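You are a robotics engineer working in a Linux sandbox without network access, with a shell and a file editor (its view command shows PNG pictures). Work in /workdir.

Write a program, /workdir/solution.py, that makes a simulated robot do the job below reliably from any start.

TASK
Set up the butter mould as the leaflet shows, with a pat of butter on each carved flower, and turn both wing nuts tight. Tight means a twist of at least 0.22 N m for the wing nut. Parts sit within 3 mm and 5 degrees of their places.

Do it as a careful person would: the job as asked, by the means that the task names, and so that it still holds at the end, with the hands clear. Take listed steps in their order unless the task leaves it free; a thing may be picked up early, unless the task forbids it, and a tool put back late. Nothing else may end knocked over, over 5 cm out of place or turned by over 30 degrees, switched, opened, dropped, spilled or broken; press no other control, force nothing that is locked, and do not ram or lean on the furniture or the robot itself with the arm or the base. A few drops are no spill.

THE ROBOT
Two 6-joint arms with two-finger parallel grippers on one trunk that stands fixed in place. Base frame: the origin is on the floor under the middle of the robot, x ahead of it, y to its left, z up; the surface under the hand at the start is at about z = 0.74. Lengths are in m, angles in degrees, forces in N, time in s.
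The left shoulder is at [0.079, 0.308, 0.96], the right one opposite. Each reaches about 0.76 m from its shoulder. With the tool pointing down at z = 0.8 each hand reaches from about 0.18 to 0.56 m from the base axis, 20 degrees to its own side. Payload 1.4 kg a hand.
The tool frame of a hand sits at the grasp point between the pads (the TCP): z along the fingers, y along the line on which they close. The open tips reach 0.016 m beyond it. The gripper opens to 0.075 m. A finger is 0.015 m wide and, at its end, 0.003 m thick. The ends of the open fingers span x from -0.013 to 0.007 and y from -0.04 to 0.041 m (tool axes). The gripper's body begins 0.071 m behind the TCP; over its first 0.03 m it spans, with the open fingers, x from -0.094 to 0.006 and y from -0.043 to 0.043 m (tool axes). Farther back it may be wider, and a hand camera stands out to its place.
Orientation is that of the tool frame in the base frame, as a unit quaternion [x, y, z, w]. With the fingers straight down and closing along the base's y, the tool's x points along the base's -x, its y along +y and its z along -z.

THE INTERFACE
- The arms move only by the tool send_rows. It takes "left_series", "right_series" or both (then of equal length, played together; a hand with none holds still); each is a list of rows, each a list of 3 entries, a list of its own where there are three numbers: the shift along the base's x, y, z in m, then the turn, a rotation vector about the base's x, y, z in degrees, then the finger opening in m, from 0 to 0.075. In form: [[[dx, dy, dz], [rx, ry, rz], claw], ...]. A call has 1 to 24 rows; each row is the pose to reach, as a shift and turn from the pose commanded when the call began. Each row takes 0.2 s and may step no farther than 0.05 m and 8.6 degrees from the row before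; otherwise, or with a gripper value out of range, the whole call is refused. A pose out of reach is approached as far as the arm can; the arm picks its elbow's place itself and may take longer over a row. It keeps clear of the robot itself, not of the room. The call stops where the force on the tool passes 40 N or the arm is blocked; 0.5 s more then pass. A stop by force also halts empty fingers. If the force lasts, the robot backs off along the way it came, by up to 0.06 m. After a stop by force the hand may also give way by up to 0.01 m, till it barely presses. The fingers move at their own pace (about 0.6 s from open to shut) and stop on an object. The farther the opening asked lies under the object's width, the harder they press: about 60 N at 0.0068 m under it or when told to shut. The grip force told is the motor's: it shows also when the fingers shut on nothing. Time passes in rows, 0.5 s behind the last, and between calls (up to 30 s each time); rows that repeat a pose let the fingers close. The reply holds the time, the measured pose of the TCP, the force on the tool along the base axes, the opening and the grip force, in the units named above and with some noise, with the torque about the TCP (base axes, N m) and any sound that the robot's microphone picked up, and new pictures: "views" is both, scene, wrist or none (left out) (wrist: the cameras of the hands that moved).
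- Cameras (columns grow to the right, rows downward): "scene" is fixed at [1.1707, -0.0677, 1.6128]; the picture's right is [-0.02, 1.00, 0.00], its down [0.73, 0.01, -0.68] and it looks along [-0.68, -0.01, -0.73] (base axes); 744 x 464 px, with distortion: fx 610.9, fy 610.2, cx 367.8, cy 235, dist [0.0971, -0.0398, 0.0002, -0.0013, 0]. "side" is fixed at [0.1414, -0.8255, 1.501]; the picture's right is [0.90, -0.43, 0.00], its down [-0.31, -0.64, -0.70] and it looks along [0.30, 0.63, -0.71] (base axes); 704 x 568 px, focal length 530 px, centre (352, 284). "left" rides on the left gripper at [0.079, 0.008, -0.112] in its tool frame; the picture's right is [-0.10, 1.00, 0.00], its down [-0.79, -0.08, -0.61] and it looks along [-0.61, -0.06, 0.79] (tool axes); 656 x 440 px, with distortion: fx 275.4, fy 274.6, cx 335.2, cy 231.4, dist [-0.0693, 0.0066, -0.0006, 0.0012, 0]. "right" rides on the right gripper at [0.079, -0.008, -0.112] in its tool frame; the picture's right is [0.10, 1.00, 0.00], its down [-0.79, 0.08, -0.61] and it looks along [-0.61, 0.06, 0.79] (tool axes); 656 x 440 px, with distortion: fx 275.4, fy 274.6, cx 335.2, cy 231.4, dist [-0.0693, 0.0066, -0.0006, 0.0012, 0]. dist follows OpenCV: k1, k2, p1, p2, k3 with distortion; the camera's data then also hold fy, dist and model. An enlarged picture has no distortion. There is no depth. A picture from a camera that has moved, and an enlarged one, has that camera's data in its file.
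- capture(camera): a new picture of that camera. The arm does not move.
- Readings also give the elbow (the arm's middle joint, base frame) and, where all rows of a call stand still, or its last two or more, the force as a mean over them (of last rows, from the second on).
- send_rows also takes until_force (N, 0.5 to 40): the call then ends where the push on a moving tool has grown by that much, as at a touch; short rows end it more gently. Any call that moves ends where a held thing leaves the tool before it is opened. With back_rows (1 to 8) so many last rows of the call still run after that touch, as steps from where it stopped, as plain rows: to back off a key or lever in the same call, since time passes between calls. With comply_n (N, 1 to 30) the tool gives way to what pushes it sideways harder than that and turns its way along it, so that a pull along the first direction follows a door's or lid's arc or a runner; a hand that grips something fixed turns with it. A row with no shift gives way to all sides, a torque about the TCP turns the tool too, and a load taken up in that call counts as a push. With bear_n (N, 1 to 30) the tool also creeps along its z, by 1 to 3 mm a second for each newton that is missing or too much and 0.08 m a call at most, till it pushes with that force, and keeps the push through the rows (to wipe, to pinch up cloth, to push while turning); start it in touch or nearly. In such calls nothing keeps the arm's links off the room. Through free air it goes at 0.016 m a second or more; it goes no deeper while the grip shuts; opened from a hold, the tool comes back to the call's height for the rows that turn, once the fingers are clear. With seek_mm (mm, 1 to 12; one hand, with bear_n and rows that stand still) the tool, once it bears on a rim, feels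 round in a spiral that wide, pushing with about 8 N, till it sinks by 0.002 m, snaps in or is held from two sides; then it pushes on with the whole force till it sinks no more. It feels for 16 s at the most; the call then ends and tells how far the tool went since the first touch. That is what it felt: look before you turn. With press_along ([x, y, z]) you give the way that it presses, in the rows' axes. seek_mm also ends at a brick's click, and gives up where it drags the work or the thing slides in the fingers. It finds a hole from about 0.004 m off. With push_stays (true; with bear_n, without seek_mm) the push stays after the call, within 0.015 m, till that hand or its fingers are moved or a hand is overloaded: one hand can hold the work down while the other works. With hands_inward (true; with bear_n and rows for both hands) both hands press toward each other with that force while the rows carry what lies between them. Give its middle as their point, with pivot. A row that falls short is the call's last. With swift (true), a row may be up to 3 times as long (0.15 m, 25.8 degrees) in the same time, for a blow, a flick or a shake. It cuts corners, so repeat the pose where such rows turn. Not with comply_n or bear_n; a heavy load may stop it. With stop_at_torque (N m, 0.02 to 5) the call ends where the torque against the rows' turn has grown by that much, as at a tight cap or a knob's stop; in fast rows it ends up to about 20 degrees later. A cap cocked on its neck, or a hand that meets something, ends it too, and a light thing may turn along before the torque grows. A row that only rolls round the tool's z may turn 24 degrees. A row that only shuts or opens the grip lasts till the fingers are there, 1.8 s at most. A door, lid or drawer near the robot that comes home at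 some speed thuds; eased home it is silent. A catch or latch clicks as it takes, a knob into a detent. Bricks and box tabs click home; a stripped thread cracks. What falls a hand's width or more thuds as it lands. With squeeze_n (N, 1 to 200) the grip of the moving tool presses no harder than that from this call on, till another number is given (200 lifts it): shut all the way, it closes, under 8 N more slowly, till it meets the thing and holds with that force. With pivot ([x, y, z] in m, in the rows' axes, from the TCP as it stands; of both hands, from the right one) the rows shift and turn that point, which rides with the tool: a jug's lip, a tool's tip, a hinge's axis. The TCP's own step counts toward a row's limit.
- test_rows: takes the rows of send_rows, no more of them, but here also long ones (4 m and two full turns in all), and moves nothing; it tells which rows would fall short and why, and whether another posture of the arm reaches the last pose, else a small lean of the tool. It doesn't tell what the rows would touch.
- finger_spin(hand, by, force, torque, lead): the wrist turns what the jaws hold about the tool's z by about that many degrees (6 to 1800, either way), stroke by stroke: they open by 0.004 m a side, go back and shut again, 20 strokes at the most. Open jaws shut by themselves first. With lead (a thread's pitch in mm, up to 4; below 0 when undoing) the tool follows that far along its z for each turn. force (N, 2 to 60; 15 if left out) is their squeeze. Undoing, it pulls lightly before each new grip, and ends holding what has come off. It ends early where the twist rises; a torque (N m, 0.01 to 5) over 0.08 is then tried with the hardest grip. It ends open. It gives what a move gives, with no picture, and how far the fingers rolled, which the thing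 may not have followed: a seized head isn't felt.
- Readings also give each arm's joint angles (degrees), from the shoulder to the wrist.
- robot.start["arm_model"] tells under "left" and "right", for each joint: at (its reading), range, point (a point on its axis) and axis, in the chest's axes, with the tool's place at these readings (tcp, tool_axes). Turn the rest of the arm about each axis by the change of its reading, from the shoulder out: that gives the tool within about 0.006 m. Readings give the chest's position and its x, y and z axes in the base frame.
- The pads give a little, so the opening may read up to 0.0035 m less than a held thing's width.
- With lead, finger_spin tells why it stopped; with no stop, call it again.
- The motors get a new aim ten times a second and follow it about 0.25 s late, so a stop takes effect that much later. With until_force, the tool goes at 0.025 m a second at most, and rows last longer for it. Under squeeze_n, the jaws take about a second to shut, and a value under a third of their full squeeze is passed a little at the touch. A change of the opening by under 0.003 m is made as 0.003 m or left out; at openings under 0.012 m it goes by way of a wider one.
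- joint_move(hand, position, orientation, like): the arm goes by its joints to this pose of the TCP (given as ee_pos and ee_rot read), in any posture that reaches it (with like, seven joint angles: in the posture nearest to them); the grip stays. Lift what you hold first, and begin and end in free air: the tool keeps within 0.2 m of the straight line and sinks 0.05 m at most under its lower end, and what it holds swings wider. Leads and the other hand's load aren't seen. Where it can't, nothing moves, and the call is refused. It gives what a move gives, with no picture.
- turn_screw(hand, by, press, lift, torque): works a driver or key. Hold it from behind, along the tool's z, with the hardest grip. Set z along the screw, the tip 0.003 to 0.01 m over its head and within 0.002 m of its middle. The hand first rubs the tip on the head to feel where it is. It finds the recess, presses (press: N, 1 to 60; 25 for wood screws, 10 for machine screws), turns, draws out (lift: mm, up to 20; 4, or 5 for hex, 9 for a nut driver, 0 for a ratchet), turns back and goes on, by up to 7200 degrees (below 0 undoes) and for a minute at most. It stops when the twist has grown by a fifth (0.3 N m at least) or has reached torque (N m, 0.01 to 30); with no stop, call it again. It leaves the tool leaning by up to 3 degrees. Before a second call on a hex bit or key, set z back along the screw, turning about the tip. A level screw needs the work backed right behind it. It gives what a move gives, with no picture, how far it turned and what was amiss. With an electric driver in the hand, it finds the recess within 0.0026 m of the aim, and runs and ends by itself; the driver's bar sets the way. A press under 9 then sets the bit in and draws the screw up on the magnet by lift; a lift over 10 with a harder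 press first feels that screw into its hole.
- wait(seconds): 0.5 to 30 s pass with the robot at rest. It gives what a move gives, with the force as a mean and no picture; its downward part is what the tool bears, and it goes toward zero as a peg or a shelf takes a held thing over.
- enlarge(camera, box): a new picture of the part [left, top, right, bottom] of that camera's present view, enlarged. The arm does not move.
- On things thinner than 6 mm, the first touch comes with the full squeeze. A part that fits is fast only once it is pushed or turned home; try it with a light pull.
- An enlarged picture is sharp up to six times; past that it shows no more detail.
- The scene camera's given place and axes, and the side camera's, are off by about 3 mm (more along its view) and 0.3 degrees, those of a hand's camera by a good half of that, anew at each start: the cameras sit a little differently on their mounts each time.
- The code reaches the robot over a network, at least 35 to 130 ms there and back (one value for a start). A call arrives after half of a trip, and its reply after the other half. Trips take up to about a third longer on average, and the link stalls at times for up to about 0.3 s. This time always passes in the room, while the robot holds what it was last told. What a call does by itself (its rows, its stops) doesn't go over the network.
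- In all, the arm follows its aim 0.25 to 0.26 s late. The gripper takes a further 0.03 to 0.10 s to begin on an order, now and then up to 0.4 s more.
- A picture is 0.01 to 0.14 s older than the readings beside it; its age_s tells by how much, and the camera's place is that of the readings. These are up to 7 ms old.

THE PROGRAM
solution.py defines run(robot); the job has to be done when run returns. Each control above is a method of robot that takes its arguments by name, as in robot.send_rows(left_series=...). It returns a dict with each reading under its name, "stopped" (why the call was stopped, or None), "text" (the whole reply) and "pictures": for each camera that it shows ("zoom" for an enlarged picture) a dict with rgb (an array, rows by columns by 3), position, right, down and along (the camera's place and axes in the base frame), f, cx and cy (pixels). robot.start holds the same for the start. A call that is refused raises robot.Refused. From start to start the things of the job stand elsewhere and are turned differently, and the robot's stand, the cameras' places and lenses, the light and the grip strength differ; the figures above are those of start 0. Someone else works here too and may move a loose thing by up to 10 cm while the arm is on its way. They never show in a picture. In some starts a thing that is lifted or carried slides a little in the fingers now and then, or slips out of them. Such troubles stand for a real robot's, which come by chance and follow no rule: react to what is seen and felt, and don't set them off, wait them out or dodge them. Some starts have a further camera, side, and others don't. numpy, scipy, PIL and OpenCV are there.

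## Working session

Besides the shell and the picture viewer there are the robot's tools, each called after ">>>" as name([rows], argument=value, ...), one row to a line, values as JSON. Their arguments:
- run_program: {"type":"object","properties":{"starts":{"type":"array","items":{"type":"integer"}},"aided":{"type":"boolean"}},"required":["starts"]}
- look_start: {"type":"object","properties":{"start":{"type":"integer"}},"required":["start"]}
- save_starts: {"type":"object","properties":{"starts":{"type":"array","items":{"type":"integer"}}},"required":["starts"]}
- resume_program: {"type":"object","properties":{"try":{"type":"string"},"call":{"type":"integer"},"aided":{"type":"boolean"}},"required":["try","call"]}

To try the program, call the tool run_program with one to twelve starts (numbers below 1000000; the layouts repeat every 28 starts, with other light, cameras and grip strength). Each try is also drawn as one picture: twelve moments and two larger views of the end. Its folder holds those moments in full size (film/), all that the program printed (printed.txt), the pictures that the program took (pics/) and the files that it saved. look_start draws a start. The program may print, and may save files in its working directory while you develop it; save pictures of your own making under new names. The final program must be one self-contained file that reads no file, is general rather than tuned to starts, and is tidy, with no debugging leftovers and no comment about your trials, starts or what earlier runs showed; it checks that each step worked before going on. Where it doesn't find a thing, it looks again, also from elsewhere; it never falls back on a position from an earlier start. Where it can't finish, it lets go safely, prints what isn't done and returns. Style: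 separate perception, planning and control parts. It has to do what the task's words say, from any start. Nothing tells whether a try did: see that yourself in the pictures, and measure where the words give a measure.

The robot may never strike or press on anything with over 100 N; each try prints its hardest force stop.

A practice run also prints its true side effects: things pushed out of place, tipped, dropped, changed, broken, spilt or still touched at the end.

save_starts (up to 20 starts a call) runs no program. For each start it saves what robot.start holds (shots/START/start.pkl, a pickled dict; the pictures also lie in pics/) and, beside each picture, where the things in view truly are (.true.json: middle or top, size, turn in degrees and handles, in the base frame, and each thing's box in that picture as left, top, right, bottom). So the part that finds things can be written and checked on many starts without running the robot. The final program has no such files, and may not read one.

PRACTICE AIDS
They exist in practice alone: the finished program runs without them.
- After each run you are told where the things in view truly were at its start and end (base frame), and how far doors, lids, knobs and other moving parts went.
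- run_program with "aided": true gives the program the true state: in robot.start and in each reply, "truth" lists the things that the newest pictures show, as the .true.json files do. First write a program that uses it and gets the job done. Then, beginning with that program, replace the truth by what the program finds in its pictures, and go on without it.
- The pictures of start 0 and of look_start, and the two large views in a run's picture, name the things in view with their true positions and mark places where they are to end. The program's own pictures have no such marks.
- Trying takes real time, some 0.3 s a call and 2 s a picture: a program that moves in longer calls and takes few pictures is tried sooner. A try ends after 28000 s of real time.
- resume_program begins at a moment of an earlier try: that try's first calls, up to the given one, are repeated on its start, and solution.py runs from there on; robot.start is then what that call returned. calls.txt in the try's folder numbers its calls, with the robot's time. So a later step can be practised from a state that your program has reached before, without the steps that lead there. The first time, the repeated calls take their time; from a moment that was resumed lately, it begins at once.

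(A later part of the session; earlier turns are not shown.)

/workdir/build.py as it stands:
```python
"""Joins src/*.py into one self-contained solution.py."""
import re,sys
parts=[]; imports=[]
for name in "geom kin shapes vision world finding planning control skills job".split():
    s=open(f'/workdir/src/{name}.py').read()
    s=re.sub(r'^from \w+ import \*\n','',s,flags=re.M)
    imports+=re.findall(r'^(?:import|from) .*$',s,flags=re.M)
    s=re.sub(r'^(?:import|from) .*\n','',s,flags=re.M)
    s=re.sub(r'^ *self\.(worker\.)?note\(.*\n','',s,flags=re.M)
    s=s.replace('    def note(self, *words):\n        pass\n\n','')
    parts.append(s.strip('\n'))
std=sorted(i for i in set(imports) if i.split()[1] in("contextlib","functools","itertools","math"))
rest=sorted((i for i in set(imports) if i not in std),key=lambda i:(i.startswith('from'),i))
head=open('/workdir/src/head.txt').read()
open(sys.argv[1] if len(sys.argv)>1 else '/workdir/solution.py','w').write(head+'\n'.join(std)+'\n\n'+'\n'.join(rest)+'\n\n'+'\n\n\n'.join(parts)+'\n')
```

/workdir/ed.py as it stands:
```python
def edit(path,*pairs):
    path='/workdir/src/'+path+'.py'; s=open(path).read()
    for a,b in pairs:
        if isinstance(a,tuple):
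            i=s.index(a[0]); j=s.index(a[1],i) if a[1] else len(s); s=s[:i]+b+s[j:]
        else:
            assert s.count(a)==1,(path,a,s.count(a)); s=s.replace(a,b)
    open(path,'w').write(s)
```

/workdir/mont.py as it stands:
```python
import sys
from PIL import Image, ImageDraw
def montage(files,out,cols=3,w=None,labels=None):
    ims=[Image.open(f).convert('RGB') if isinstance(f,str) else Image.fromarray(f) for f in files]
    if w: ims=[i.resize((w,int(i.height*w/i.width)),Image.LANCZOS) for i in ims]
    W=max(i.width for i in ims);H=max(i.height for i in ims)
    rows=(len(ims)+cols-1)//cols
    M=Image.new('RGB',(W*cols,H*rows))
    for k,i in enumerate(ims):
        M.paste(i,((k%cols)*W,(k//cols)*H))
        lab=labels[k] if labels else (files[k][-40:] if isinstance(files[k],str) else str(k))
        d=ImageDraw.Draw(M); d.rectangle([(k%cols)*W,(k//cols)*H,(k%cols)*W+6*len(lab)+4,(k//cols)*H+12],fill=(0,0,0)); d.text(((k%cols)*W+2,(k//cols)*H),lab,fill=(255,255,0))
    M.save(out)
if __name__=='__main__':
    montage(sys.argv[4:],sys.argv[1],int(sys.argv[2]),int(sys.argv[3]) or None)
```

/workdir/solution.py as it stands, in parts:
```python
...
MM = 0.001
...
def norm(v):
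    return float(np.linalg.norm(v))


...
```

View /workdir/runs/087_start71/film.png

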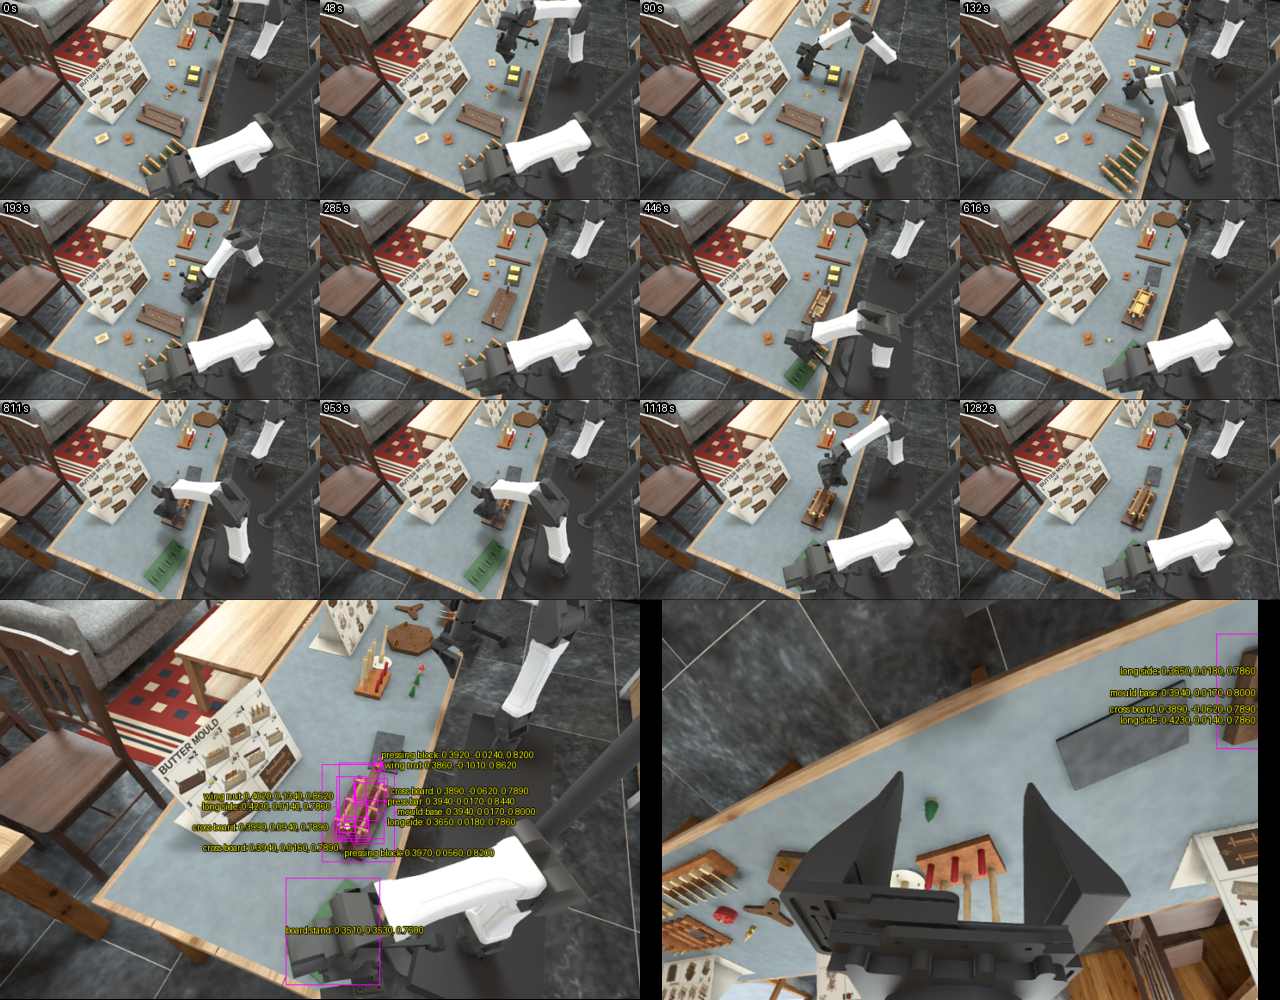

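```bash
cd /workdir; awk '$2>520 && $2<720' runs/087_start71/calls.txt | awk '{printf "%s:%s:%s ", $1,$2,substr($4,1,1)}'; echo; ls runs/087_start71/pics | grep png | awk -F_ '$1>215 && $1<290' | tr '\n' ' '; echo; grep -h -E "placed|tap" runs/08[034]_*/log.txt | wc -l; for d in runs/083* runs/084*; do echo $d; awk '/=== move/{b=($0~/butter/)} b&&/placed/{print substr($0,1,60)}' $d/log.txt; done
```

```text
217:521.3:s 218:524.8:s 219:526.4:s 220:528.5:s 221:529.2:e 222:530.6:s 223:533.7:s 224:537.0:s 225:538.9:s 226:540.5:s 227:542.5:s 228:546.6:s 229:549.2:s 230:550.9:s 231:552.8:s 232:554.1:s 233:556.3:s 234:557.9:s 235:562.7:s 236:564.2:s 237:564.6:e 238:566.0:s 239:568.8:s 240:569.3:e 241:571.0:s 242:571.6:e 243:573.2:s 244:575.2:s 245:575.3:e 246:576.4:c 247:576.8:e 248:581.2:s 249:583.0:s 250:584.8:s 251:587.3:s 252:588.9:s 253:592.6:s 254:594.4:s 255:594.9:e 256:596.3:s 257:597.8:s 258:599.3:s 259:601.9:s 260:602.4:e 261:605.3:s 262:605.7:e 263:607.4:s 264:609.4:s 265:609.5:e 266:610.5:c 267:611.1:e 268:615.9:s 269:619.1:s 270:620.7:s 271:622.7:s 272:623.9:s 273:624.9:s 274:625.9:s 275:626.9:s 276:628.5:s 277:632.3:s 278:634.2:s 279:634.9:e 280:638.8:s 281:641.8:s 282:643.4:s 283:644.9:s 284:646.9:s 285:651.3:s 286:654.7:s 287:656.6:s 288:658.9:s 289:660.5:s 290:661.5:s 291:662.5:s 292:664.1:s 293:668.8:s 294:670.8:s 295:671.4:e 296:672.8:s 297:675.8:s 298:677.5:s 299:679.3:s 300:681.3:s 301:685.4:s 302:687.0:s 303:688.6:s 304:689.8:s 305:690.8:s 306:691.8:s 307:692.8:s 308:694.4:s 309:699.0:s 310:700.8:s 311:701.4:e 312:702.9:s 313:704.5:s 314:707.3:s 315:709.5:s 316:711.3:s 317:713.3:s 318:718.3:s 
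216_left.png 217_left.png 218_left.png 220_left.png 222_left.png 223_left.png 224_left.png 225_zoom.png 226_left.png 227_left.png 228_left.png 229_left.png 230_left.png 233_left.png 234_left.png 235_left.png 236_left.png 238_left.png 239_left.png 240_left.png 241_zoom.png 242_left.png 243_left.png 245_left.png 246_left.png 247_zoom.png 248_left.png 250_left.png 251_left.png 252_left.png 253_left.png 255_left.png 257_left.png 259_left.png 260_left.png 261_zoom.png 262_left.png 263_left.png 264_left.png 265_left.png 267_left.png 269_right.png 270_right.png 271_right.png 275_right.png 276_right.png 277_right.png 278_zoom.png 279_right.png 280_right.png 281_zoom.png 282_right.png 283_zoom.png 285_right.png 286_zoom.png 287_right.png 288_zoom.png 289_right.png 
191
runs/083_start24
[240 576s] placed [-0.0 -0.0 0.0] [0.0 0.0 0.0]
[242 576s] placed [0.3 1.6 0.2] [0.2 -0.0 -0.4]
[258 608s] placed [-1.6 0.1 -1.5] [0.2 -0.8 -0.6]
[260 608s] placed [-1.9 0.2 -0.1] [-0.5 -0.1 -0.4]
[264 618s] placed [-1.6 -0.4 0.2] [0.0 -0.0 -0.2]
runs/083_start25
[242 619s] placed [1.1 -1.5 -0.8] [-0.4 -0.6 0.0]
[244 619s] placed [0.8 -1.0 0.1] [-0.1 -0.0 -0.0]
[262 656s] placed [1.1 1.2 -0.2] [-0.4 -0.2 1.2]
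[264 656s] placed [0.6 0.7 0.0] [0.0 -0.0 1.2]
runs/083_start50
[332 772s] placed [-1.3 0.0 -1.2] [-0.0 -0.6 -0.0]
[334 772s] placed [-1.6 0.7 -0.3] [-0.1 0.0 -0.4]
[353 809s] placed [-1.4 0.9 -0.5] [-0.2 -0.7 -1.2]
[355 809s] placed [-1.3 0.5 -0.0] [0.1 -0.1 -1.5]
runs/083_start51
[257 609s] placed [-1.5 -1.7 -0.5] [1.1 0.5 -0.5]
[259 609s] placed [-1.2 -1.5 -0.2] [-0.1 0.2 -0.5]
[263 620s] placed [-1.2 -1.6 -0.1] [-0.0 0.1 -0.6]
[267 629s] placed [-0.4 -0.7 0.1] [0.0 0.1 -1.2]
[290 680s] placed [-0.2 -2.1 -0.5] [0.4 0.5 0.4]
[292 680s] placed [-0.0 -1.5 -0.3] [-0.1 0.1 0.1]
runs/084_start26
[204 516s] placed [0.6 -1.7 -0.4] [0.8 0.4 0.1]
[206 516s] placed [1.4 -1.2 -0.3] [0.0 -0.4 -0.5]
[222 550s] placed [-1.6 -1.3 -0.9] [1.7 0.2 -0.1]
[224 550s] placed [-2.5 -1.5 -0.1] [-0.1 -0.0 -0.1]
[228 560s] placed [-0.8 -1.4 -0.4] [-0.1 0.1 -0.2]
runs/084_start27
[206 512s] placed [-1.3 1.8 -1.2] [-0.2 0.3 -0.2]
[208 512s] placed [-1.4 1.5 -0.2] [0.0 0.0 -0.2]
[212 522s] placed [-1.5 1.2 0.2] [0.2 -0.5 -0.2]
[229 556s] placed [-1.4 1.3 -0.7] [-0.2 0.2 -0.7]
[231 556s] placed [-2.0 1.2 0.1] [0.0 -0.2 -0.8]
[235 566s] placed [-0.8 0.8 0.2] [0.1 -0.4 -0.6]
runs/084_start46
[339 872s] placed [-1.1 -1.6 -0.9] [1.6 0.3 0.3]
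[341 872s] placed [-0.7 -1.6 -0.3] [-0.1 0.2 0.3]
[367 924s] placed [0.4 -2.0 0.1] [1.0 -0.2 0.4]
[369 924s] placed [0.4 -1.9 -0.1] [-0.2 -0.2 -0.2]
[373 933s] placed [0.2 -1.7 -0.1] [-0.2 -0.3 -0.1]
runs/084_start47
[234 575s] placed [-0.4 -0.1 -0.5] [-0.0 0.1 0.4]
[236 575s] placed [0.8 0.0 -0.1] [0.1 0.2 0.4]
[255 614s] placed [0.7 0.7 -1.5] [-0.1 -0.0 0.1]
[257 614s] placed [0.5 1.3 0.1] [-0.0 -0.1 0.3]
```

```bash
cd /workdir; p=runs/087_start71/pics; python mont.py v/m.png 3 600 $p/265_left.png $p/261_zoom.png $p/283_zoom.png $p/286_zoom.png $p/288_zoom.png $p/289_right.png
```

```text
(no output)
```

View /workdir/v/m.png

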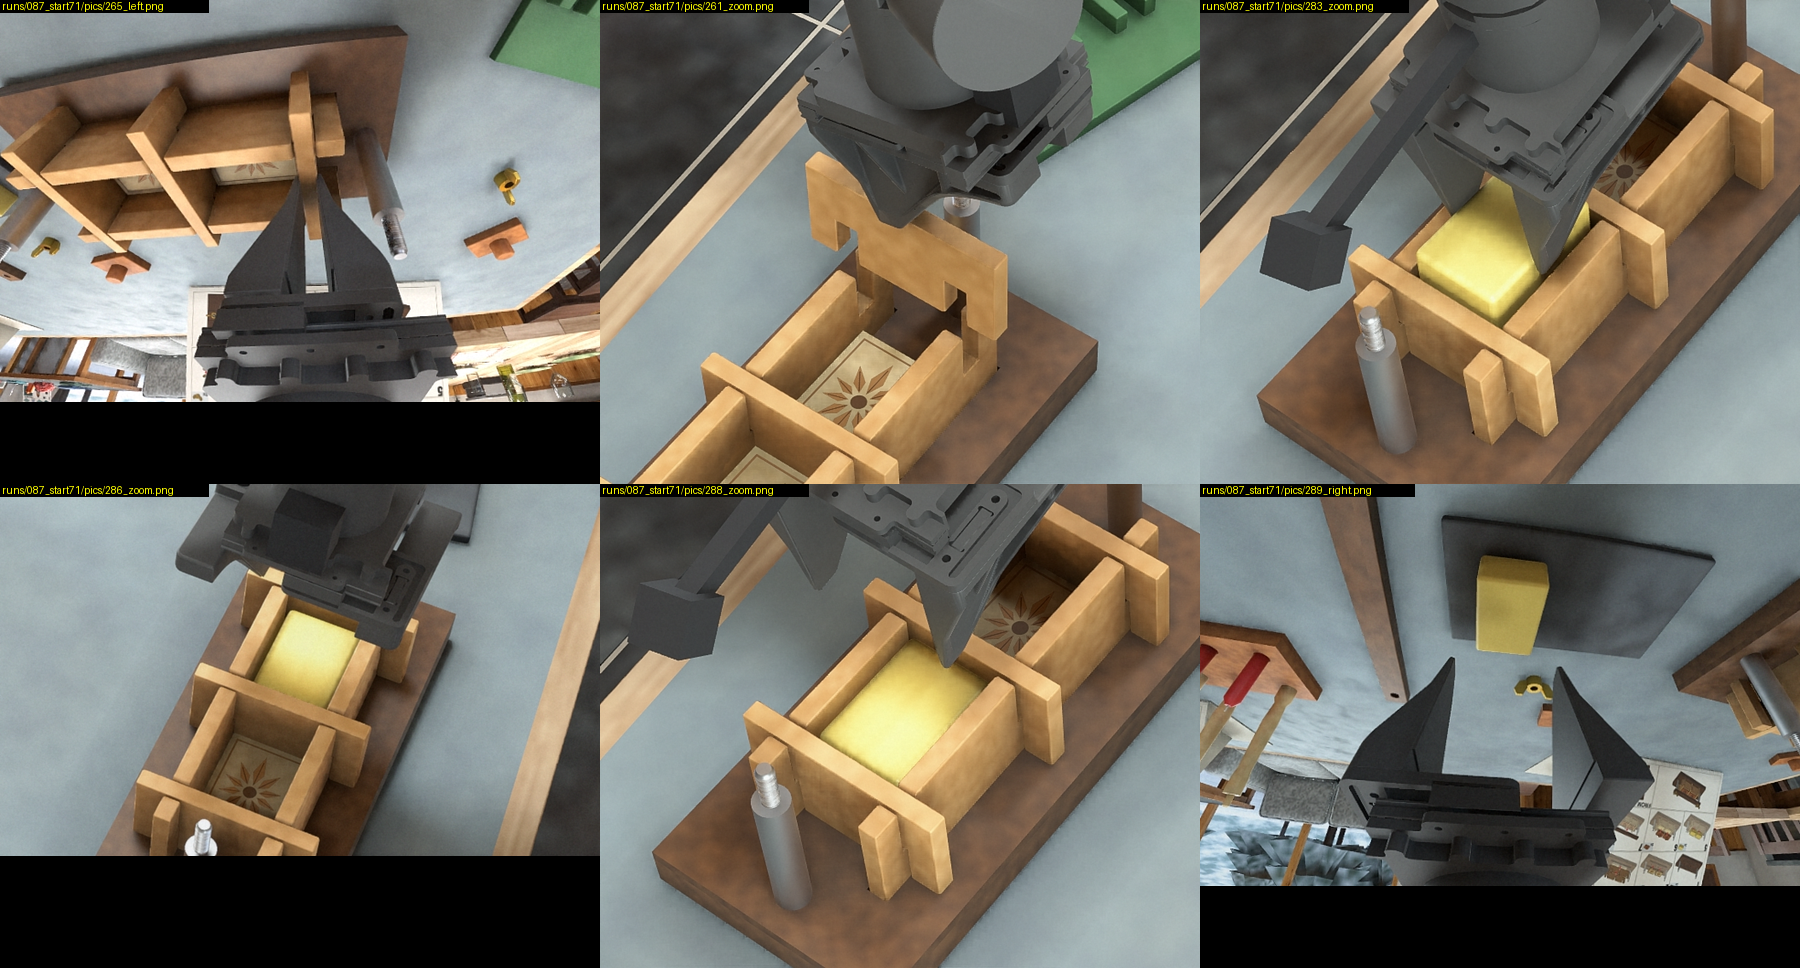

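```bash
cd /workdir; python - <<'E'
from ed import edit
edit('skills', ("if norm(back) < 1.9 * MM or attempt == 4:", "if norm(back) < (1.9 if attempt else 1.5) * MM or attempt == 4:"))
E
python build.py; diff solution.py v/built_087.py; cp solution.py v/built_088.py
```

```text
2662c2662
<             if norm(back) < (1.9 if attempt else 1.5) * MM or attempt == 4:
---
>             if norm(back) < 1.9 * MM or attempt == 4:
```

>>> run_program(starts=[91,93,94,95])

```text
start 91: the program ran to its end; ended at 1356 s after 523 calls; force stops 0; side effects: none; picture: runs/088_start91/film.png
truly, at the start (base frame, m): mould base middle [0.527, -0.044, 0.8], turned -81.0 degrees; long side middle [0.362, 0.342, 0.776], turned 2.0 degrees; long side middle [0.364, 0.292, 0.776], turned 2.0 degrees; cross board middle [0.365, 0.242, 0.773], turned 2.0 degrees; cross board middle [0.367, 0.192, 0.773], turned 2.0 degrees; cross board middle [0.368, 0.142, 0.773], turned 2.0 degrees; carved plate middle [0.66, 0.258, 0.746], turned 163.0 degrees; butter pat middle [0.479, -0.291, 0.762], turned -8.0 degrees; pressing block middle [0.341, 0.003, 0.756], turned 1.0 degrees; carved plate middle [0.4, -0.516, 0.746], turned -35.0 degrees; butter pat middle [0.468, -0.376, 0.762], turned -8.0 degrees; pressing block middle [0.63, -0.435, 0.756], turned 91.0 degrees; press bar middle [0.348, -0.269, 0.747], turned 88.0 degrees; wing nut middle [0.384, 0.062, 0.749], turned 13.0 degrees; wing nut middle [0.352, -0.076, 0.749], turned -170.0 degrees; butter slate middle [0.474, -0.333, 0.744], turned -98.0 degrees
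truly, at the end (base frame, m): mould base middle [0.379, -0.061, 0.8], turned -90.0 degrees; long side middle [0.407, -0.061, 0.786], turned -90.0 degrees; long side middle [0.349, -0.061, 0.786], turned -90.0 degrees; cross board middle [0.378, -0.061, 0.789], turned 0.0 degrees; cross board middle [0.378, 0.017, 0.789], turned 0.0 degrees; cross board middle [0.378, -0.139, 0.789], turned 0.0 degrees; carved plate middle [0.379, -0.022, 0.77], turned 90.0 degrees; butter pat middle [0.379, -0.024, 0.79], turned 90.0 degrees; pressing block middle [0.379, -0.1, 0.82], turned 90.0 degrees; carved plate middle [0.379, -0.1, 0.77], turned 90.0 degrees; butter pat middle [0.379, -0.102, 0.79], turned 90.0 degrees; pressing block middle [0.379, -0.022, 0.82], turned 90.0 degrees; press bar middle [0.379, -0.06, 0.844], turned -90.0 degrees; wing nut middle [0.378, 0.057, 0.862], turned -134.0 degrees; wing nut middle [0.379, -0.179, 0.862], turned 103.0 degrees; board stand middle [0.365, 0.243, 0.75], turned -88.0 degrees
The mould is set up and both wing nuts are tight.

start 93: the program ran to its end; ended at 1244 s after 494 calls; force stops 0; side effects: none; picture: runs/088_start93/film.png
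truly, at the start (base frame, m): mould base middle [0.462, -0.016, 0.8], turned -81.0 degrees; long side middle [0.362, 0.397, 0.776], turned -1.0 degrees; long side middle [0.361, 0.347, 0.776], turned -1.0 degrees; cross board middle [0.36, 0.297, 0.773], turned -1.0 degrees; cross board middle [0.36, 0.247, 0.773], turned -1.0 degrees; cross board middle [0.359, 0.197, 0.773], turned -1.0 degrees; carved plate middle [0.513, 0.238, 0.746], turned 38.0 degrees; butter pat middle [0.434, -0.234, 0.762], turned -6.0 degrees; pressing block middle [0.67, 0.363, 0.756], turned -72.0 degrees; carved plate middle [0.413, -0.449, 0.746], turned -161.0 degrees; butter pat middle [0.424, -0.32, 0.762], turned -6.0 degrees; pressing block middle [0.592, -0.33, 0.756], turned 78.0 degrees; press bar middle [0.284, -0.156, 0.747], turned -85.0 degrees; wing nut middle [0.621, -0.116, 0.749], turned -74.0 degrees; wing nut middle [0.272, 0.111, 0.749], turned 92.0 degrees; butter slate middle [0.429, -0.277, 0.744], turned -96.0 degrees
truly, at the end (base frame, m): mould base middle [0.399, 0.0, 0.8], turned -88.0 degrees; long side middle [0.428, 0.001, 0.786], turned -88.0 degrees; long side middle [0.37, -0.001, 0.786], turned -88.0 degrees; cross board middle [0.399, 0.0, 0.789], turned 2.0 degrees; cross board middle [0.396, 0.077, 0.789], turned 2.0 degrees; cross board middle [0.402, -0.078, 0.789], turned 2.0 degrees; carved plate middle [0.397, 0.039, 0.77], turned -88.0 degrees; butter pat middle [0.4, -0.039, 0.79], turned 91.0 degrees; pressing block middle [0.398, 0.038, 0.82], turned -88.0 degrees; butter pat middle [0.397, 0.04, 0.79], turned 92.0 degrees; pressing block middle [0.4, -0.038, 0.82], turned 92.0 degrees; press bar middle [0.398, -0.001, 0.844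], turned -88.0 degrees; wing nut middle [0.403, -0.118, 0.862], turned -69.0 degrees; wing nut middle [0.395, 0.118, 0.862], turned 143.0 degrees; board stand middle [0.36, 0.297, 0.75], turned -91.0 degrees; little fir middle [0.38, -0.64, 0.767], turned -90.0 degrees
Trouble: the wing nut is not where it should be
The mould is set up and both wing nuts are tight.

start 94: the program ran to its end; ended at 1426 s after 554 calls; force stops 0; side effects: none; picture: runs/088_start94/film.png
truly, at the start (base frame, m): mould base middle [0.482, 0.051, 0.8], turned -86.0 degrees; long side middle [0.374, 0.446, 0.776], turned 7.0 degrees; long side middle [0.38, 0.396, 0.776], turned 7.0 degrees; cross board middle [0.386, 0.347, 0.773], turned 7.0 degrees; cross board middle [0.392, 0.297, 0.773], turned 7.0 degrees; cross board middle [0.398, 0.248, 0.773], turned 7.0 degrees; carved plate middle [0.533, 0.375, 0.746], turned -21.0 degrees; butter pat middle [0.401, -0.21, 0.762], turned 2.0 degrees; pressing block middle [0.514, 0.254, 0.756], turned 58.0 degrees; carved plate middle [0.711, -0.361, 0.746], turned -66.0 degrees; butter pat middle [0.404, -0.296, 0.762], turned 2.0 degrees; pressing block middle [0.528, -0.192, 0.756], turned -116.0 degrees; press bar middle [0.281, -0.263, 0.747], turned -93.0 degrees; wing nut middle [0.311, 0.105, 0.749], turned 132.0 degrees; wing nut middle [0.335, 0.007, 0.749], turned -174.0 degrees; butter slate middle [0.403, -0.253, 0.744], turned -88.0 degrees
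truly, at the end (base frame, m): mould base middle [0.376, 0.044, 0.8], turned -91.0 degrees; long side middle [0.406, 0.044, 0.786], turned -91.0 degrees; long side middle [0.348, 0.045, 0.786], turned -91.0 degrees; cross board middle [0.376, 0.044, 0.789], turned -1.0 degrees; cross board middle [0.375, -0.034, 0.789], turned -1.0 degrees; cross board middle [0.378, 0.122, 0.789], turned -1.0 degrees; butter pat middle [0.374, 0.004, 0.79], turned 89.0 degrees; pressing block middle [0.375, 0.006, 0.82], turned 89.0 degrees; carved plate middle [0.377, 0.083, 0.77], turned 88.0 degrees; butter pat middle [0.376, 0.083, 0.79], turned 89.0 degrees; pressing block middle [0.378, 0.084, 0.82], turned -91.0 degrees; press bar middle [0.376, 0.044, 0.844], turned 89.0 degrees; wing nut middle [0.378, 0.162, 0.862], turned 61.0 degrees; wing nut middle [0.374, -0.074, 0.862], turned 111.0 degrees; little fir middle [0.38, -0.59, 0.767], turned -90.0 degrees; board stand middle [0.386, 0.347, 0.75], turned -83.0 degrees
Trouble: the part has left the fingers
Trouble: stopped in row 1 (left hand): the held thing left the tool; the commanded pose is now the measured one
Trouble: the part has left the fingers
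The mould is set up and both wing nuts are tight.

start 95: the program ran to its end; ended at 1308 s after 521 calls; force stops 0; side effects: none; picture: runs/088_start95/film.png
truly, at the start (base frame, m): mould base middle [0.597, -0.018, 0.8], turned -87.0 degrees; long side middle [0.411, 0.427, 0.776], turned 3.0 degrees; long side middle [0.413, 0.377, 0.776], turned 3.0 degrees; cross board middle [0.415, 0.327, 0.773], turned 3.0 degrees; cross board middle [0.418, 0.277, 0.773], turned 3.0 degrees; cross board middle [0.42, 0.227, 0.773], turned 3.0 degrees; carved plate middle [0.764, 0.214, 0.746], turned 12.0 degrees; butter pat middle [0.497, -0.246, 0.762], turned -1.0 degrees; pressing block middle [0.594, 0.239, 0.756], turned -105.0 degrees; carved plate middle [0.426, -0.463, 0.746], turned 98.0 degrees; butter pat middle [0.495, -0.332, 0.762], turned -1.0 degrees; pressing block middle [0.628, -0.463, 0.756], turned -46.0 degrees; press bar middle [0.32, -0.24, 0.747], turned -90.0 degrees; wing nut middle [0.413, 0.097, 0.749], turned 52.0 degrees; wing nut middle [0.466, 0.035, 0.749], turned 3.0 degrees; butter slate middle [0.496, -0.289, 0.744], turned -91.0 degrees
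truly, at the end (base frame, m): mould base middle [0.434, 0.013, 0.8], turned -90.0 degrees; long side middle [0.463, 0.013, 0.786], turned -90.0 degrees; long side middle [0.405, 0.013, 0.786], turned -90.0 degrees; cross board middle [0.433, 0.013, 0.789], turned 0.0 degrees; cross board middle [0.433, -0.065, 0.789], turned 0.0 degrees; cross board middle [0.434, 0.091, 0.789], turned 0.0 degrees; carved plate middle [0.434, 0.051, 0.77], turned -90.0 degrees; butter pat middle [0.432, 0.05, 0.79], turned 90.0 degrees; pressing block middle [0.433, -0.027, 0.82], turned -90.0 degrees; carved plate middle [0.433, -0.026, 0.77], turned -90.0 degrees; butter pat middle [0.432, -0.027, 0.79], turned 90.0 degrees; pressing block middle [0.433, 0.052, 0.82], turned 90.0 degrees; press bar middle [0.433, 0.013, 0.844], turned -90.0 degrees; wing nut middle [0.435, 0.131, 0.862], turned 56.0 degrees; wing nut middle [0.433, -0.105, 0.862], turned 108.0 degrees; board stand middle [0.415, 0.326, 0.75], turned -87.0 degrees
The mould is set up and both wing nuts are tight.
```

```bash
cd /workdir; cmp solution.py v/built_088.py && echo same; ls runs | tail -6; df -h . | tail -1
```

```text
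same
087_start70
087_start71
088_start91
088_start93
088_start94
088_start95
/dev/vda        252G   49G   33G  60% /
```

View /workdir/runs/088_start94/film.png

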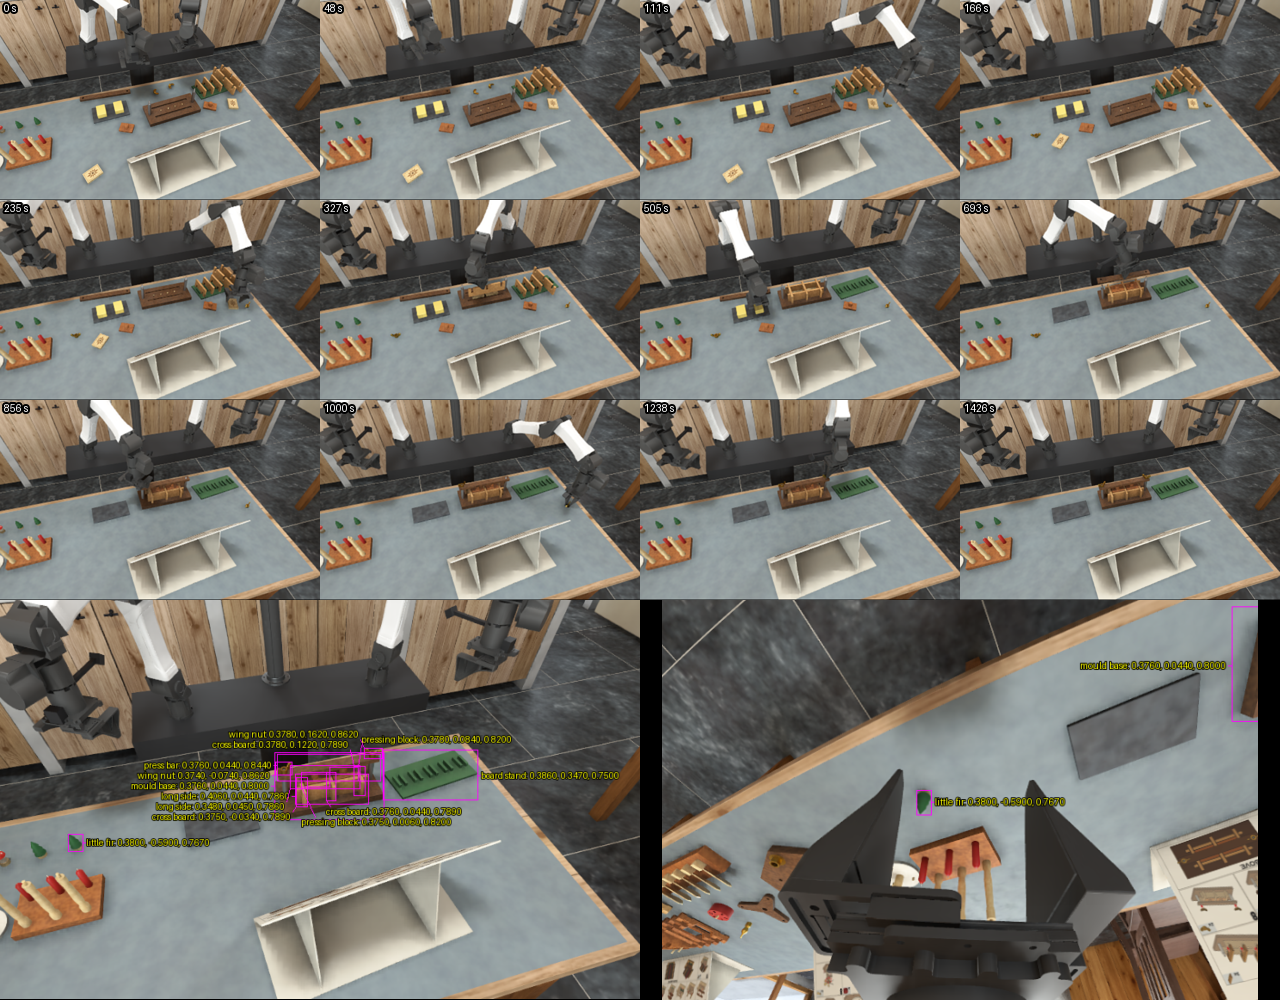

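>>> run_program(starts=[84,88,97,106])

```text
start 84: the program ran to its end; ended at 1272 s after 510 calls; force stops 0; side effects: none; picture: runs/089_start84/film.png
truly, at the start (base frame, m): mould base middle [0.47, -0.093, 0.8], turned -92.0 degrees; long side middle [0.372, 0.305, 0.776], turned 24.0 degrees; long side middle [0.393, 0.259, 0.776], turned 24.0 degrees; cross board middle [0.413, 0.213, 0.773], turned 24.0 degrees; cross board middle [0.434, 0.168, 0.773], turned 24.0 degrees; cross board middle [0.454, 0.122, 0.773], turned 24.0 degrees; carved plate middle [0.692, 0.129, 0.746], turned -144.0 degrees; butter pat middle [0.379, -0.377, 0.762], turned 6.0 degrees; pressing block middle [0.338, 0.031, 0.756], turned 16.0 degrees; carved plate middle [0.592, -0.404, 0.746], turned 141.0 degrees; butter pat middle [0.388, -0.462, 0.762], turned 6.0 degrees; pressing block middle [0.347, -0.088, 0.756], turned -159.0 degrees; press bar middle [0.286, -0.421, 0.747], turned -93.0 degrees; wing nut middle [0.582, 0.013, 0.749], turned -137.0 degrees; wing nut middle [0.629, -0.217, 0.749], turned 76.0 degrees; board stand middle [0.413, 0.213, 0.75], turned -66.0 degrees
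truly, at the end (base frame, m): mould base middle [0.358, -0.092, 0.8], turned -91.0 degrees; long side middle [0.387, -0.093, 0.786], turned -91.0 degrees; long side middle [0.329, -0.092, 0.786], turned -91.0 degrees; cross board middle [0.359, -0.093, 0.789], turned -1.0 degrees; cross board middle [0.36, -0.014, 0.789], turned -1.0 degrees; cross board middle [0.357, -0.171, 0.789], turned -1.0 degrees; carved plate middle [0.359, -0.053, 0.77], turned 89.0 degrees; butter pat middle [0.36, -0.132, 0.79], turned 89.0 degrees; pressing block middle [0.36, -0.054, 0.82], turned 89.0 degrees; carved plate middle [0.358, -0.131, 0.77], turned -91.0 degrees; butter pat middle [0.361, -0.055, 0.79], turned 89.0 degrees; pressing block middle [0.357, -0.132, 0.82], turned -91.0 degrees; press bar middle [0.357, -0.093, 0.844], turned 89.0 degrees; wing nut middle [0.588, -0.032, 0.748], turned 50.0 degrees; wing nut middle [0.356, -0.21, 0.862], turned 90.0 degrees; butter slate middle [0.383, -0.419, 0.744], turned -84.0 degrees
Trouble: the wing nut does not get down to the table
Trouble: the wing nut does not get down to the table
Trouble: the wing nut does not get down to the table
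Trouble: the wing nut does not get down to the table
Trouble: the wing nut does not get down to the table
Trouble: the wing nut does not get down to the table
Trouble: the wing nut does not get down to the table
Trouble: the wing nut does not get down to the table
Trouble: the wing nut does not get down to the table
Trouble: the wing nut does not get down to the table
Trouble: the wing nut does not get down to the table
Trouble: the wing nut does not get down to the table
Trouble: the wing nut does not get down to the table
Trouble: the wing nut does not get down to the table
Trouble: the wing nut does not get down to the table
Trouble: the wing nut does not get down to the table
Trouble: the part has left the fingers
Giving up: there is no way to fetch a wing nut
Not done: wing nut

start 88: the program ran to its end; ended at 1343 s after 523 calls; force stops 0; side effects: none; picture: runs/089_start88/film.png
truly, at the start (base frame, m): mould base middle [0.371, 0.197, 0.8], turned -176.0 degrees; long side middle [0.285, 0.645, 0.776], turned 0.0 degrees; long side middle [0.285, 0.595, 0.776], turned 0.0 degrees; cross board middle [0.285, 0.545, 0.773], turned 0.0 degrees; cross board middle [0.285, 0.495, 0.773], turned 0.0 degrees; cross board middle [0.285, 0.445, 0.773], turned 0.0 degrees; carved plate middle [0.446, 0.403, 0.746], turned -159.0 degrees; butter pat middle [0.302, -0.029, 0.762], turned 1.0 degrees; pressing block middle [0.427, 0.504, 0.756], turned -49.0 degrees; carved plate middle [0.628, -0.12, 0.746], turned 30.0 degrees; butter pat middle [0.304, -0.115, 0.762], turned 1.0 degrees; pressing block middle [0.48, 0.039, 0.756], turned 157.0 degrees; press bar middle [0.363, -0.244, 0.747], turned -23.0 degrees; wing nut middle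 [0.214, 0.365, 0.749], turned 174.0 degrees; wing nut middle [0.183, 0.486, 0.749], turned 72.0 degrees; butter slate middle [0.303, -0.072, 0.744], turned -89.0 degrees
truly, at the end (base frame, m): mould base middle [0.44, 0.03, 0.8], turned -91.0 degrees; long side middle [0.469, 0.03, 0.786], turned -91.0 degrees; long side middle [0.412, 0.031, 0.786], turned -91.0 degrees; cross board middle [0.441, 0.031, 0.789], turned -1.0 degrees; cross board middle [0.439, -0.048, 0.789], turned -1.0 degrees; cross board middle [0.443, 0.109, 0.789], turned -1.0 degrees; carved plate middle [0.439, -0.009, 0.77], turned 89.0 degrees; butter pat middle [0.44, 0.07, 0.79], turned -92.0 degrees; pressing block middle [0.441, -0.01, 0.82], turned -91.0 degrees; butter pat middle [0.439, -0.008, 0.79], turned 89.0 degrees; pressing block middle [0.442, 0.069, 0.82], turned -91.0 degrees; press bar middle [0.44, 0.029, 0.844], turned 89.0 degrees; wing nut middle [0.437, -0.088, 0.862], turned 105.0 degrees; wing nut middle [0.443, 0.148, 0.862], turned 55.0 degrees; little fir middle [0.28, -0.465, 0.767], turned -90.0 degrees; little fir middle [0.28, -0.39, 0.767], turned -90.0 degrees
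Trouble: the wing nut is not where it should be
Trouble: the butter pat does not go down
The mould is set up and both wing nuts are tight.

start 97: the program ran to its end; ended at 1291 s after 503 calls; force stops 0; side effects: none; picture: runs/089_start97/film.png
truly, at the start (base frame, m): mould base middle [0.638, 0.001, 0.8], turned -86.0 degrees; long side middle [0.495, 0.411, 0.776], turned 2.0 degrees; long side middle [0.497, 0.361, 0.776], turned 2.0 degrees; cross board middle [0.498, 0.311, 0.773], turned 2.0 degrees; cross board middle [0.5, 0.261, 0.773], turned 2.0 degrees; cross board middle [0.501, 0.211, 0.773], turned 2.0 degrees; carved plate middle [0.676, 0.315, 0.746], turned -76.0 degrees; butter pat middle [0.525, -0.252, 0.762], turned 16.0 degrees; pressing block middle [0.493, -0.06, 0.756], turned 119.0 degrees; carved plate middle [0.647, -0.474, 0.746], turned 83.0 degrees; butter pat middle [0.548, -0.335, 0.762], turned 16.0 degrees; pressing block middle [0.666, -0.337, 0.756], turned -123.0 degrees; press bar middle [0.408, -0.339, 0.747], turned -79.0 degrees; wing nut middle [0.396, 0.277, 0.749], turned 141.0 degrees; wing nut middle [0.393, -0.009, 0.749], turned -177.0 degrees; little fir middle [0.48, -0.64, 0.767], turned -90.0 degrees
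truly, at the end (base frame, m): mould base middle [0.441, 0.009, 0.8], turned -90.0 degrees; long side middle [0.47, 0.009, 0.786], turned -91.0 degrees; long side middle [0.412, 0.009, 0.786], turned -90.0 degrees; cross board middle [0.441, 0.009, 0.789], turned -1.0 degrees; cross board middle [0.44, -0.069, 0.789], turned 0.0 degrees; cross board middle [0.442, 0.087, 0.789], turned -1.0 degrees; carved plate middle [0.441, 0.048, 0.77], turned -91.0 degrees; butter pat middle [0.442, -0.03, 0.79], turned 89.0 degrees; pressing block middle [0.441, -0.029, 0.82], turned 89.0 degrees; carved plate middle [0.44, -0.03, 0.77], turned 89.0 degrees; butter pat middle [0.443, 0.047, 0.79], turned 90.0 degrees; pressing block middle [0.442, 0.048, 0.82], turned -91.0 degrees; press bar middle [0.441, 0.009, 0.844], turned 89.0 degrees; wing nut middle [0.442, 0.127, 0.862], turned 52.0 degrees; wing nut middle [0.44, -0.109, 0.862], turned 105.0 degrees; board stand middle [0.498, 0.311, 0.75], turned -88.0 degrees
Trouble: the part has left the fingers
The mould is set up and both wing nuts are tight.

start 106: the program ran to its end; ended at 1460 s after 596 calls; force stops 0; side effects: none; picture: runs/089_start106/film.png
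truly, at the start (base frame, m): mould base middle [0.422, 0.232, 0.8], turned 8.0 degrees; long side middle [0.339, 0.669, 0.776], turned 9.0 degrees; long side middle [0.346, 0.62, 0.776], turned 9.0 degrees; cross board middle [0.354, 0.57, 0.773], turned 9.0 degrees; cross board middle [0.361, 0.521, 0.773], turned 9.0 degrees; cross board middle [0.369, 0.472, 0.773], turned 9.0 degrees; carved plate middle [0.516, 0.644, 0.746], turned 179.0 degrees; butter pat middle [0.386, 0.066, 0.762], turned -5.0 degrees; pressing block middle [0.639, 0.677, 0.756], turned 59.0 degrees; carved plate middle [0.719, -0.017, 0.746], turned 51.0 degrees; butter pat middle [0.378, -0.02, 0.762], turned -5.0 degrees; pressing block middle [0.25, 0.025, 0.756], turned -1.0 degrees; press bar middle [0.433, -0.158, 0.747], turned -164.0 degrees; wing nut middle [0.276, 0.111, 0.749], turned -179.0 degrees; wing nut middle [0.558, -0.014, 0.749], turned 41.0 degrees; little fir middle [0.33, -0.34, 0.767], turned -90.0 degrees
truly, at the end (base frame, m): mould base middle [0.363, 0.287, 0.8], turned 100.0 degrees; long side middle [0.335, 0.282, 0.786], turned 100.0 degrees; long side middle [0.392, 0.292, 0.786], turned 100.0 degrees; cross board middle [0.364, 0.287, 0.789], turned 10.0 degrees; cross board middle [0.377, 0.21, 0.789], turned 10.0 degrees; cross board middle [0.35, 0.364, 0.789], turned 10.0 degrees; carved plate middle [0.37, 0.249, 0.77], turned 100.0 degrees; butter pat middle [0.37, 0.25, 0.79], turned -80.0 degrees; pressing block middle [0.358, 0.326, 0.82], turned 100.0 degrees; carved plate middle [0.356, 0.325, 0.77], turned -80.0 degrees; butter pat middle [0.357, 0.325, 0.79], turned 100.0 degrees; pressing block middle [0.371, 0.249, 0.82], turned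 100.0 degrees; press bar middle [0.363, 0.286, 0.844], turned 100.0 degrees; wing nut middle [0.343, 0.403, 0.862], turned 100.0 degrees; wing nut middle [0.383, 0.171, 0.862], turned 63.0 degrees; little toadstool middle [0.33, -0.49, 0.76], turned -90.0 degrees
Trouble: the part has left the fingers
Trouble: the pressing block does not sit right
The mould is set up and both wing nuts are tight.
```

```bash
cd /workdir; d=runs/089_start84; ls $d/pics | grep png | tail -75 | tr '\n' ' '; echo; tail -75 $d/calls.txt | awk '{printf "%s:%s:%s ", $1,$2,substr($4,1,1)}'; echo; grep -n -A32 "def aside" src/planning.py; grep -n -A8 "def shun" src/*.py
```

```text
386_zoom.png 387_right.png 388_right.png 389_right.png 390_right.png 391_zoom.png 392_right.png 393_zoom.png 395_right.png 396_zoom.png 397_right.png 398_zoom.png 401_right.png 402_zoom.png 403_right.png 405_right.png 406_right.png 411_right.png 412_right.png 413_right.png 414_zoom.png 415_right.png 416_right.png 417_right.png 419_right.png 421_left.png 422_left.png 423_left.png 426_left.png 427_left.png 428_left.png 430_zoom.png 431_left.png 432_left.png 433_left.png 435_left.png 437_right.png 438_right.png 439_right.png 443_right.png 446_right.png 447_right.png 448_right.png 449_right.png 450_zoom.png 451_right.png 452_right.png 453_right.png 454_right.png 456_zoom.png 457_right.png 459_right.png 461_right.png 462_right.png 463_right.png 467_right.png 469_right.png 470_right.png 471_zoom.png 472_right.png 473_right.png 474_right.png 483_right.png 489_right.png 490_right.png 495_right.png 501_right.png 507_right.png 513_right.png 520_right.png 526_right.png 532_right.png 539_right.png 545_right.png 551_right.png 
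436:1057.7:s 437:1061.6:s 438:1069.5:s 439:1070.6:s 440:1072.2:s 441:1077.7:s 442:1081.2:s 443:1088.2:s 444:1089.4:s 445:1094.8:s 446:1095.6:s 447:1099.6:s 448:1105.8:s 449:1106.6:s 450:1107.8:s 451:1113.2:s 452:1114.0:s 453:1117.5:s 454:1123.8:s 455:1124.5:s 456:1125.7:s 457:1131.1:s 458:1132.1:s 459:1135.7:s 460:1143.6:s 461:1144.5:s 462:1145.7:s 463:1151.2:s 464:1151.9:s 465:1155.5:s 466:1161.8:s 467:1162.5:s 468:1163.7:s 469:1169.1:s 470:1170.1:s 471:1173.7:s 472:1180.7:s 473:1181.7:s 474:1182.9:s 475:1188.3:s 476:1189.3:s 477:1193.1:s 478:1199.3:s 479:1200.1:s 480:1201.3:s 481:1206.7:s 482:1207.7:s 483:1211.5:s 484:1218.2:s 485:1219.2:s 486:1220.4:s 487:1225.8:s 488:1226.8:s 489:1230.5:s 490:1237.5:s 491:1238.3:s 492:1239.9:s 493:1245.3:s 494:1246.3:s 495:1249.8:s 496:1251.8:s 497:1252.8:s 498:1254.0:s 499:1255.2:s 500:1256.4:s 501:1257.6:s 502:1258.8:s 503:1260.0:s 504:1261.2:s 505:1262.3:s 506:1263.5:s 507:1264.5:s 508:1265.7:s 509:1267.5:s 510:1271.7:s 
316:    def aside(self, hand):
317-        """The move that puts what the hand holds on the table, as it is held."""
318-        thing, relief = hand.load, self.relief()
319-        spots, costs = self.spots(thing, relief)
320-        tools = spots @ inv(thing.grip)
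321-        costs = costs + np.minimum(reach_cost(hand, tools), 50)
322-        few = np.argsort(costs)[:60]
323-        best = few[np.argmin(costs[few] + np.minimum(relief.crowding(tools[few], np.full(len(few), OPEN)), 20))]
324-        grasp = inv(thing.grip), hand.width + 2 * MM, min(hand.width + 19 * MM, OPEN), False
325-        return Move(costs[best], thing, hand, grasp, spots[best], None)
326-
327-    def shoves(self, thing, headings, lengths):
328-        """Pushes over free table that make a part easier to fetch. Each is a heading, the shifts on the way, the cost
329-        of the place where it ends, and the cost of a grasp there."""
330-        def hardship(push):
331-            place, grasps = moved(at_rest(thing.kind, thing.pose), push), GRASPS[thing.kind]
332-            costs = grasps.costs_at(place[None])[0] + relief.crowding(place @ grasps.tools, grasps.openings)
333-            return min((costs + reach_cost(hand, place @ grasps.tools)).min() for hand in self.hands)
334-
335-        relief, outline = self.relief(thing), apply(thing.pose, thing.shape.rim)
336-        room, lasting, as_it_lies = relief.room(), relief.room(self.reserved), hardship(np.zeros(3))
337-        for heading, length in itertools.product(headings, lengths):
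338-            way = np.linspace(0, length, 9)[:, None, None] * rot_z(heading)[:, 0]
339-            gaps = np.minimum(room[Floor.cells(outline + way)], 0.012)
340-            if gaps.min() >= gaps[0].min() - 2 * MM and (gaps == 0).mean(1).max() <= (gaps[0] == 0).mean() + 0.05:
341-                after = hardship(way[-1, 0])
342-                if after <= as_it_lies - 1:
343-                    yield heading, way, squeeze_cost(lasting[Floor.cells(outline + way[-1])].min(), 0.012, 0.05), after
344-
345-    def rakes(self, thing, bar):
346-        """Poses from which the bar would droop down behind a far part, each with its pull; best first."""
347-        relief, outline, found = self.relief(thing), apply(thing.pose, thing.shape.rim), []
348-        inward = math.atan2(*min((hand.kin.foot - thing.centre for hand in self.hands), key=norm)[1::-1])
src/finding.py:82:    def shun(self, point):
src/finding.py-83-        i, j = self.cells(point)
src/finding.py-84-        self.usable[max(i - 8, 0):i + 8, max(j - 8, 0):j + 8] = False
src/finding.py-85-
src/finding.py-86-    @classmethod
src/finding.py-87-    def paint(cls, image, pts, value):
src/finding.py-88-        if len(pts):
src/finding.py-89-            cv2.fillConvexPoly(image, cv2.convexHull(np.column_stack(cls.cells(pts)[::-1]).astype(np.int32)), float(value))
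src/finding.py-90-
```

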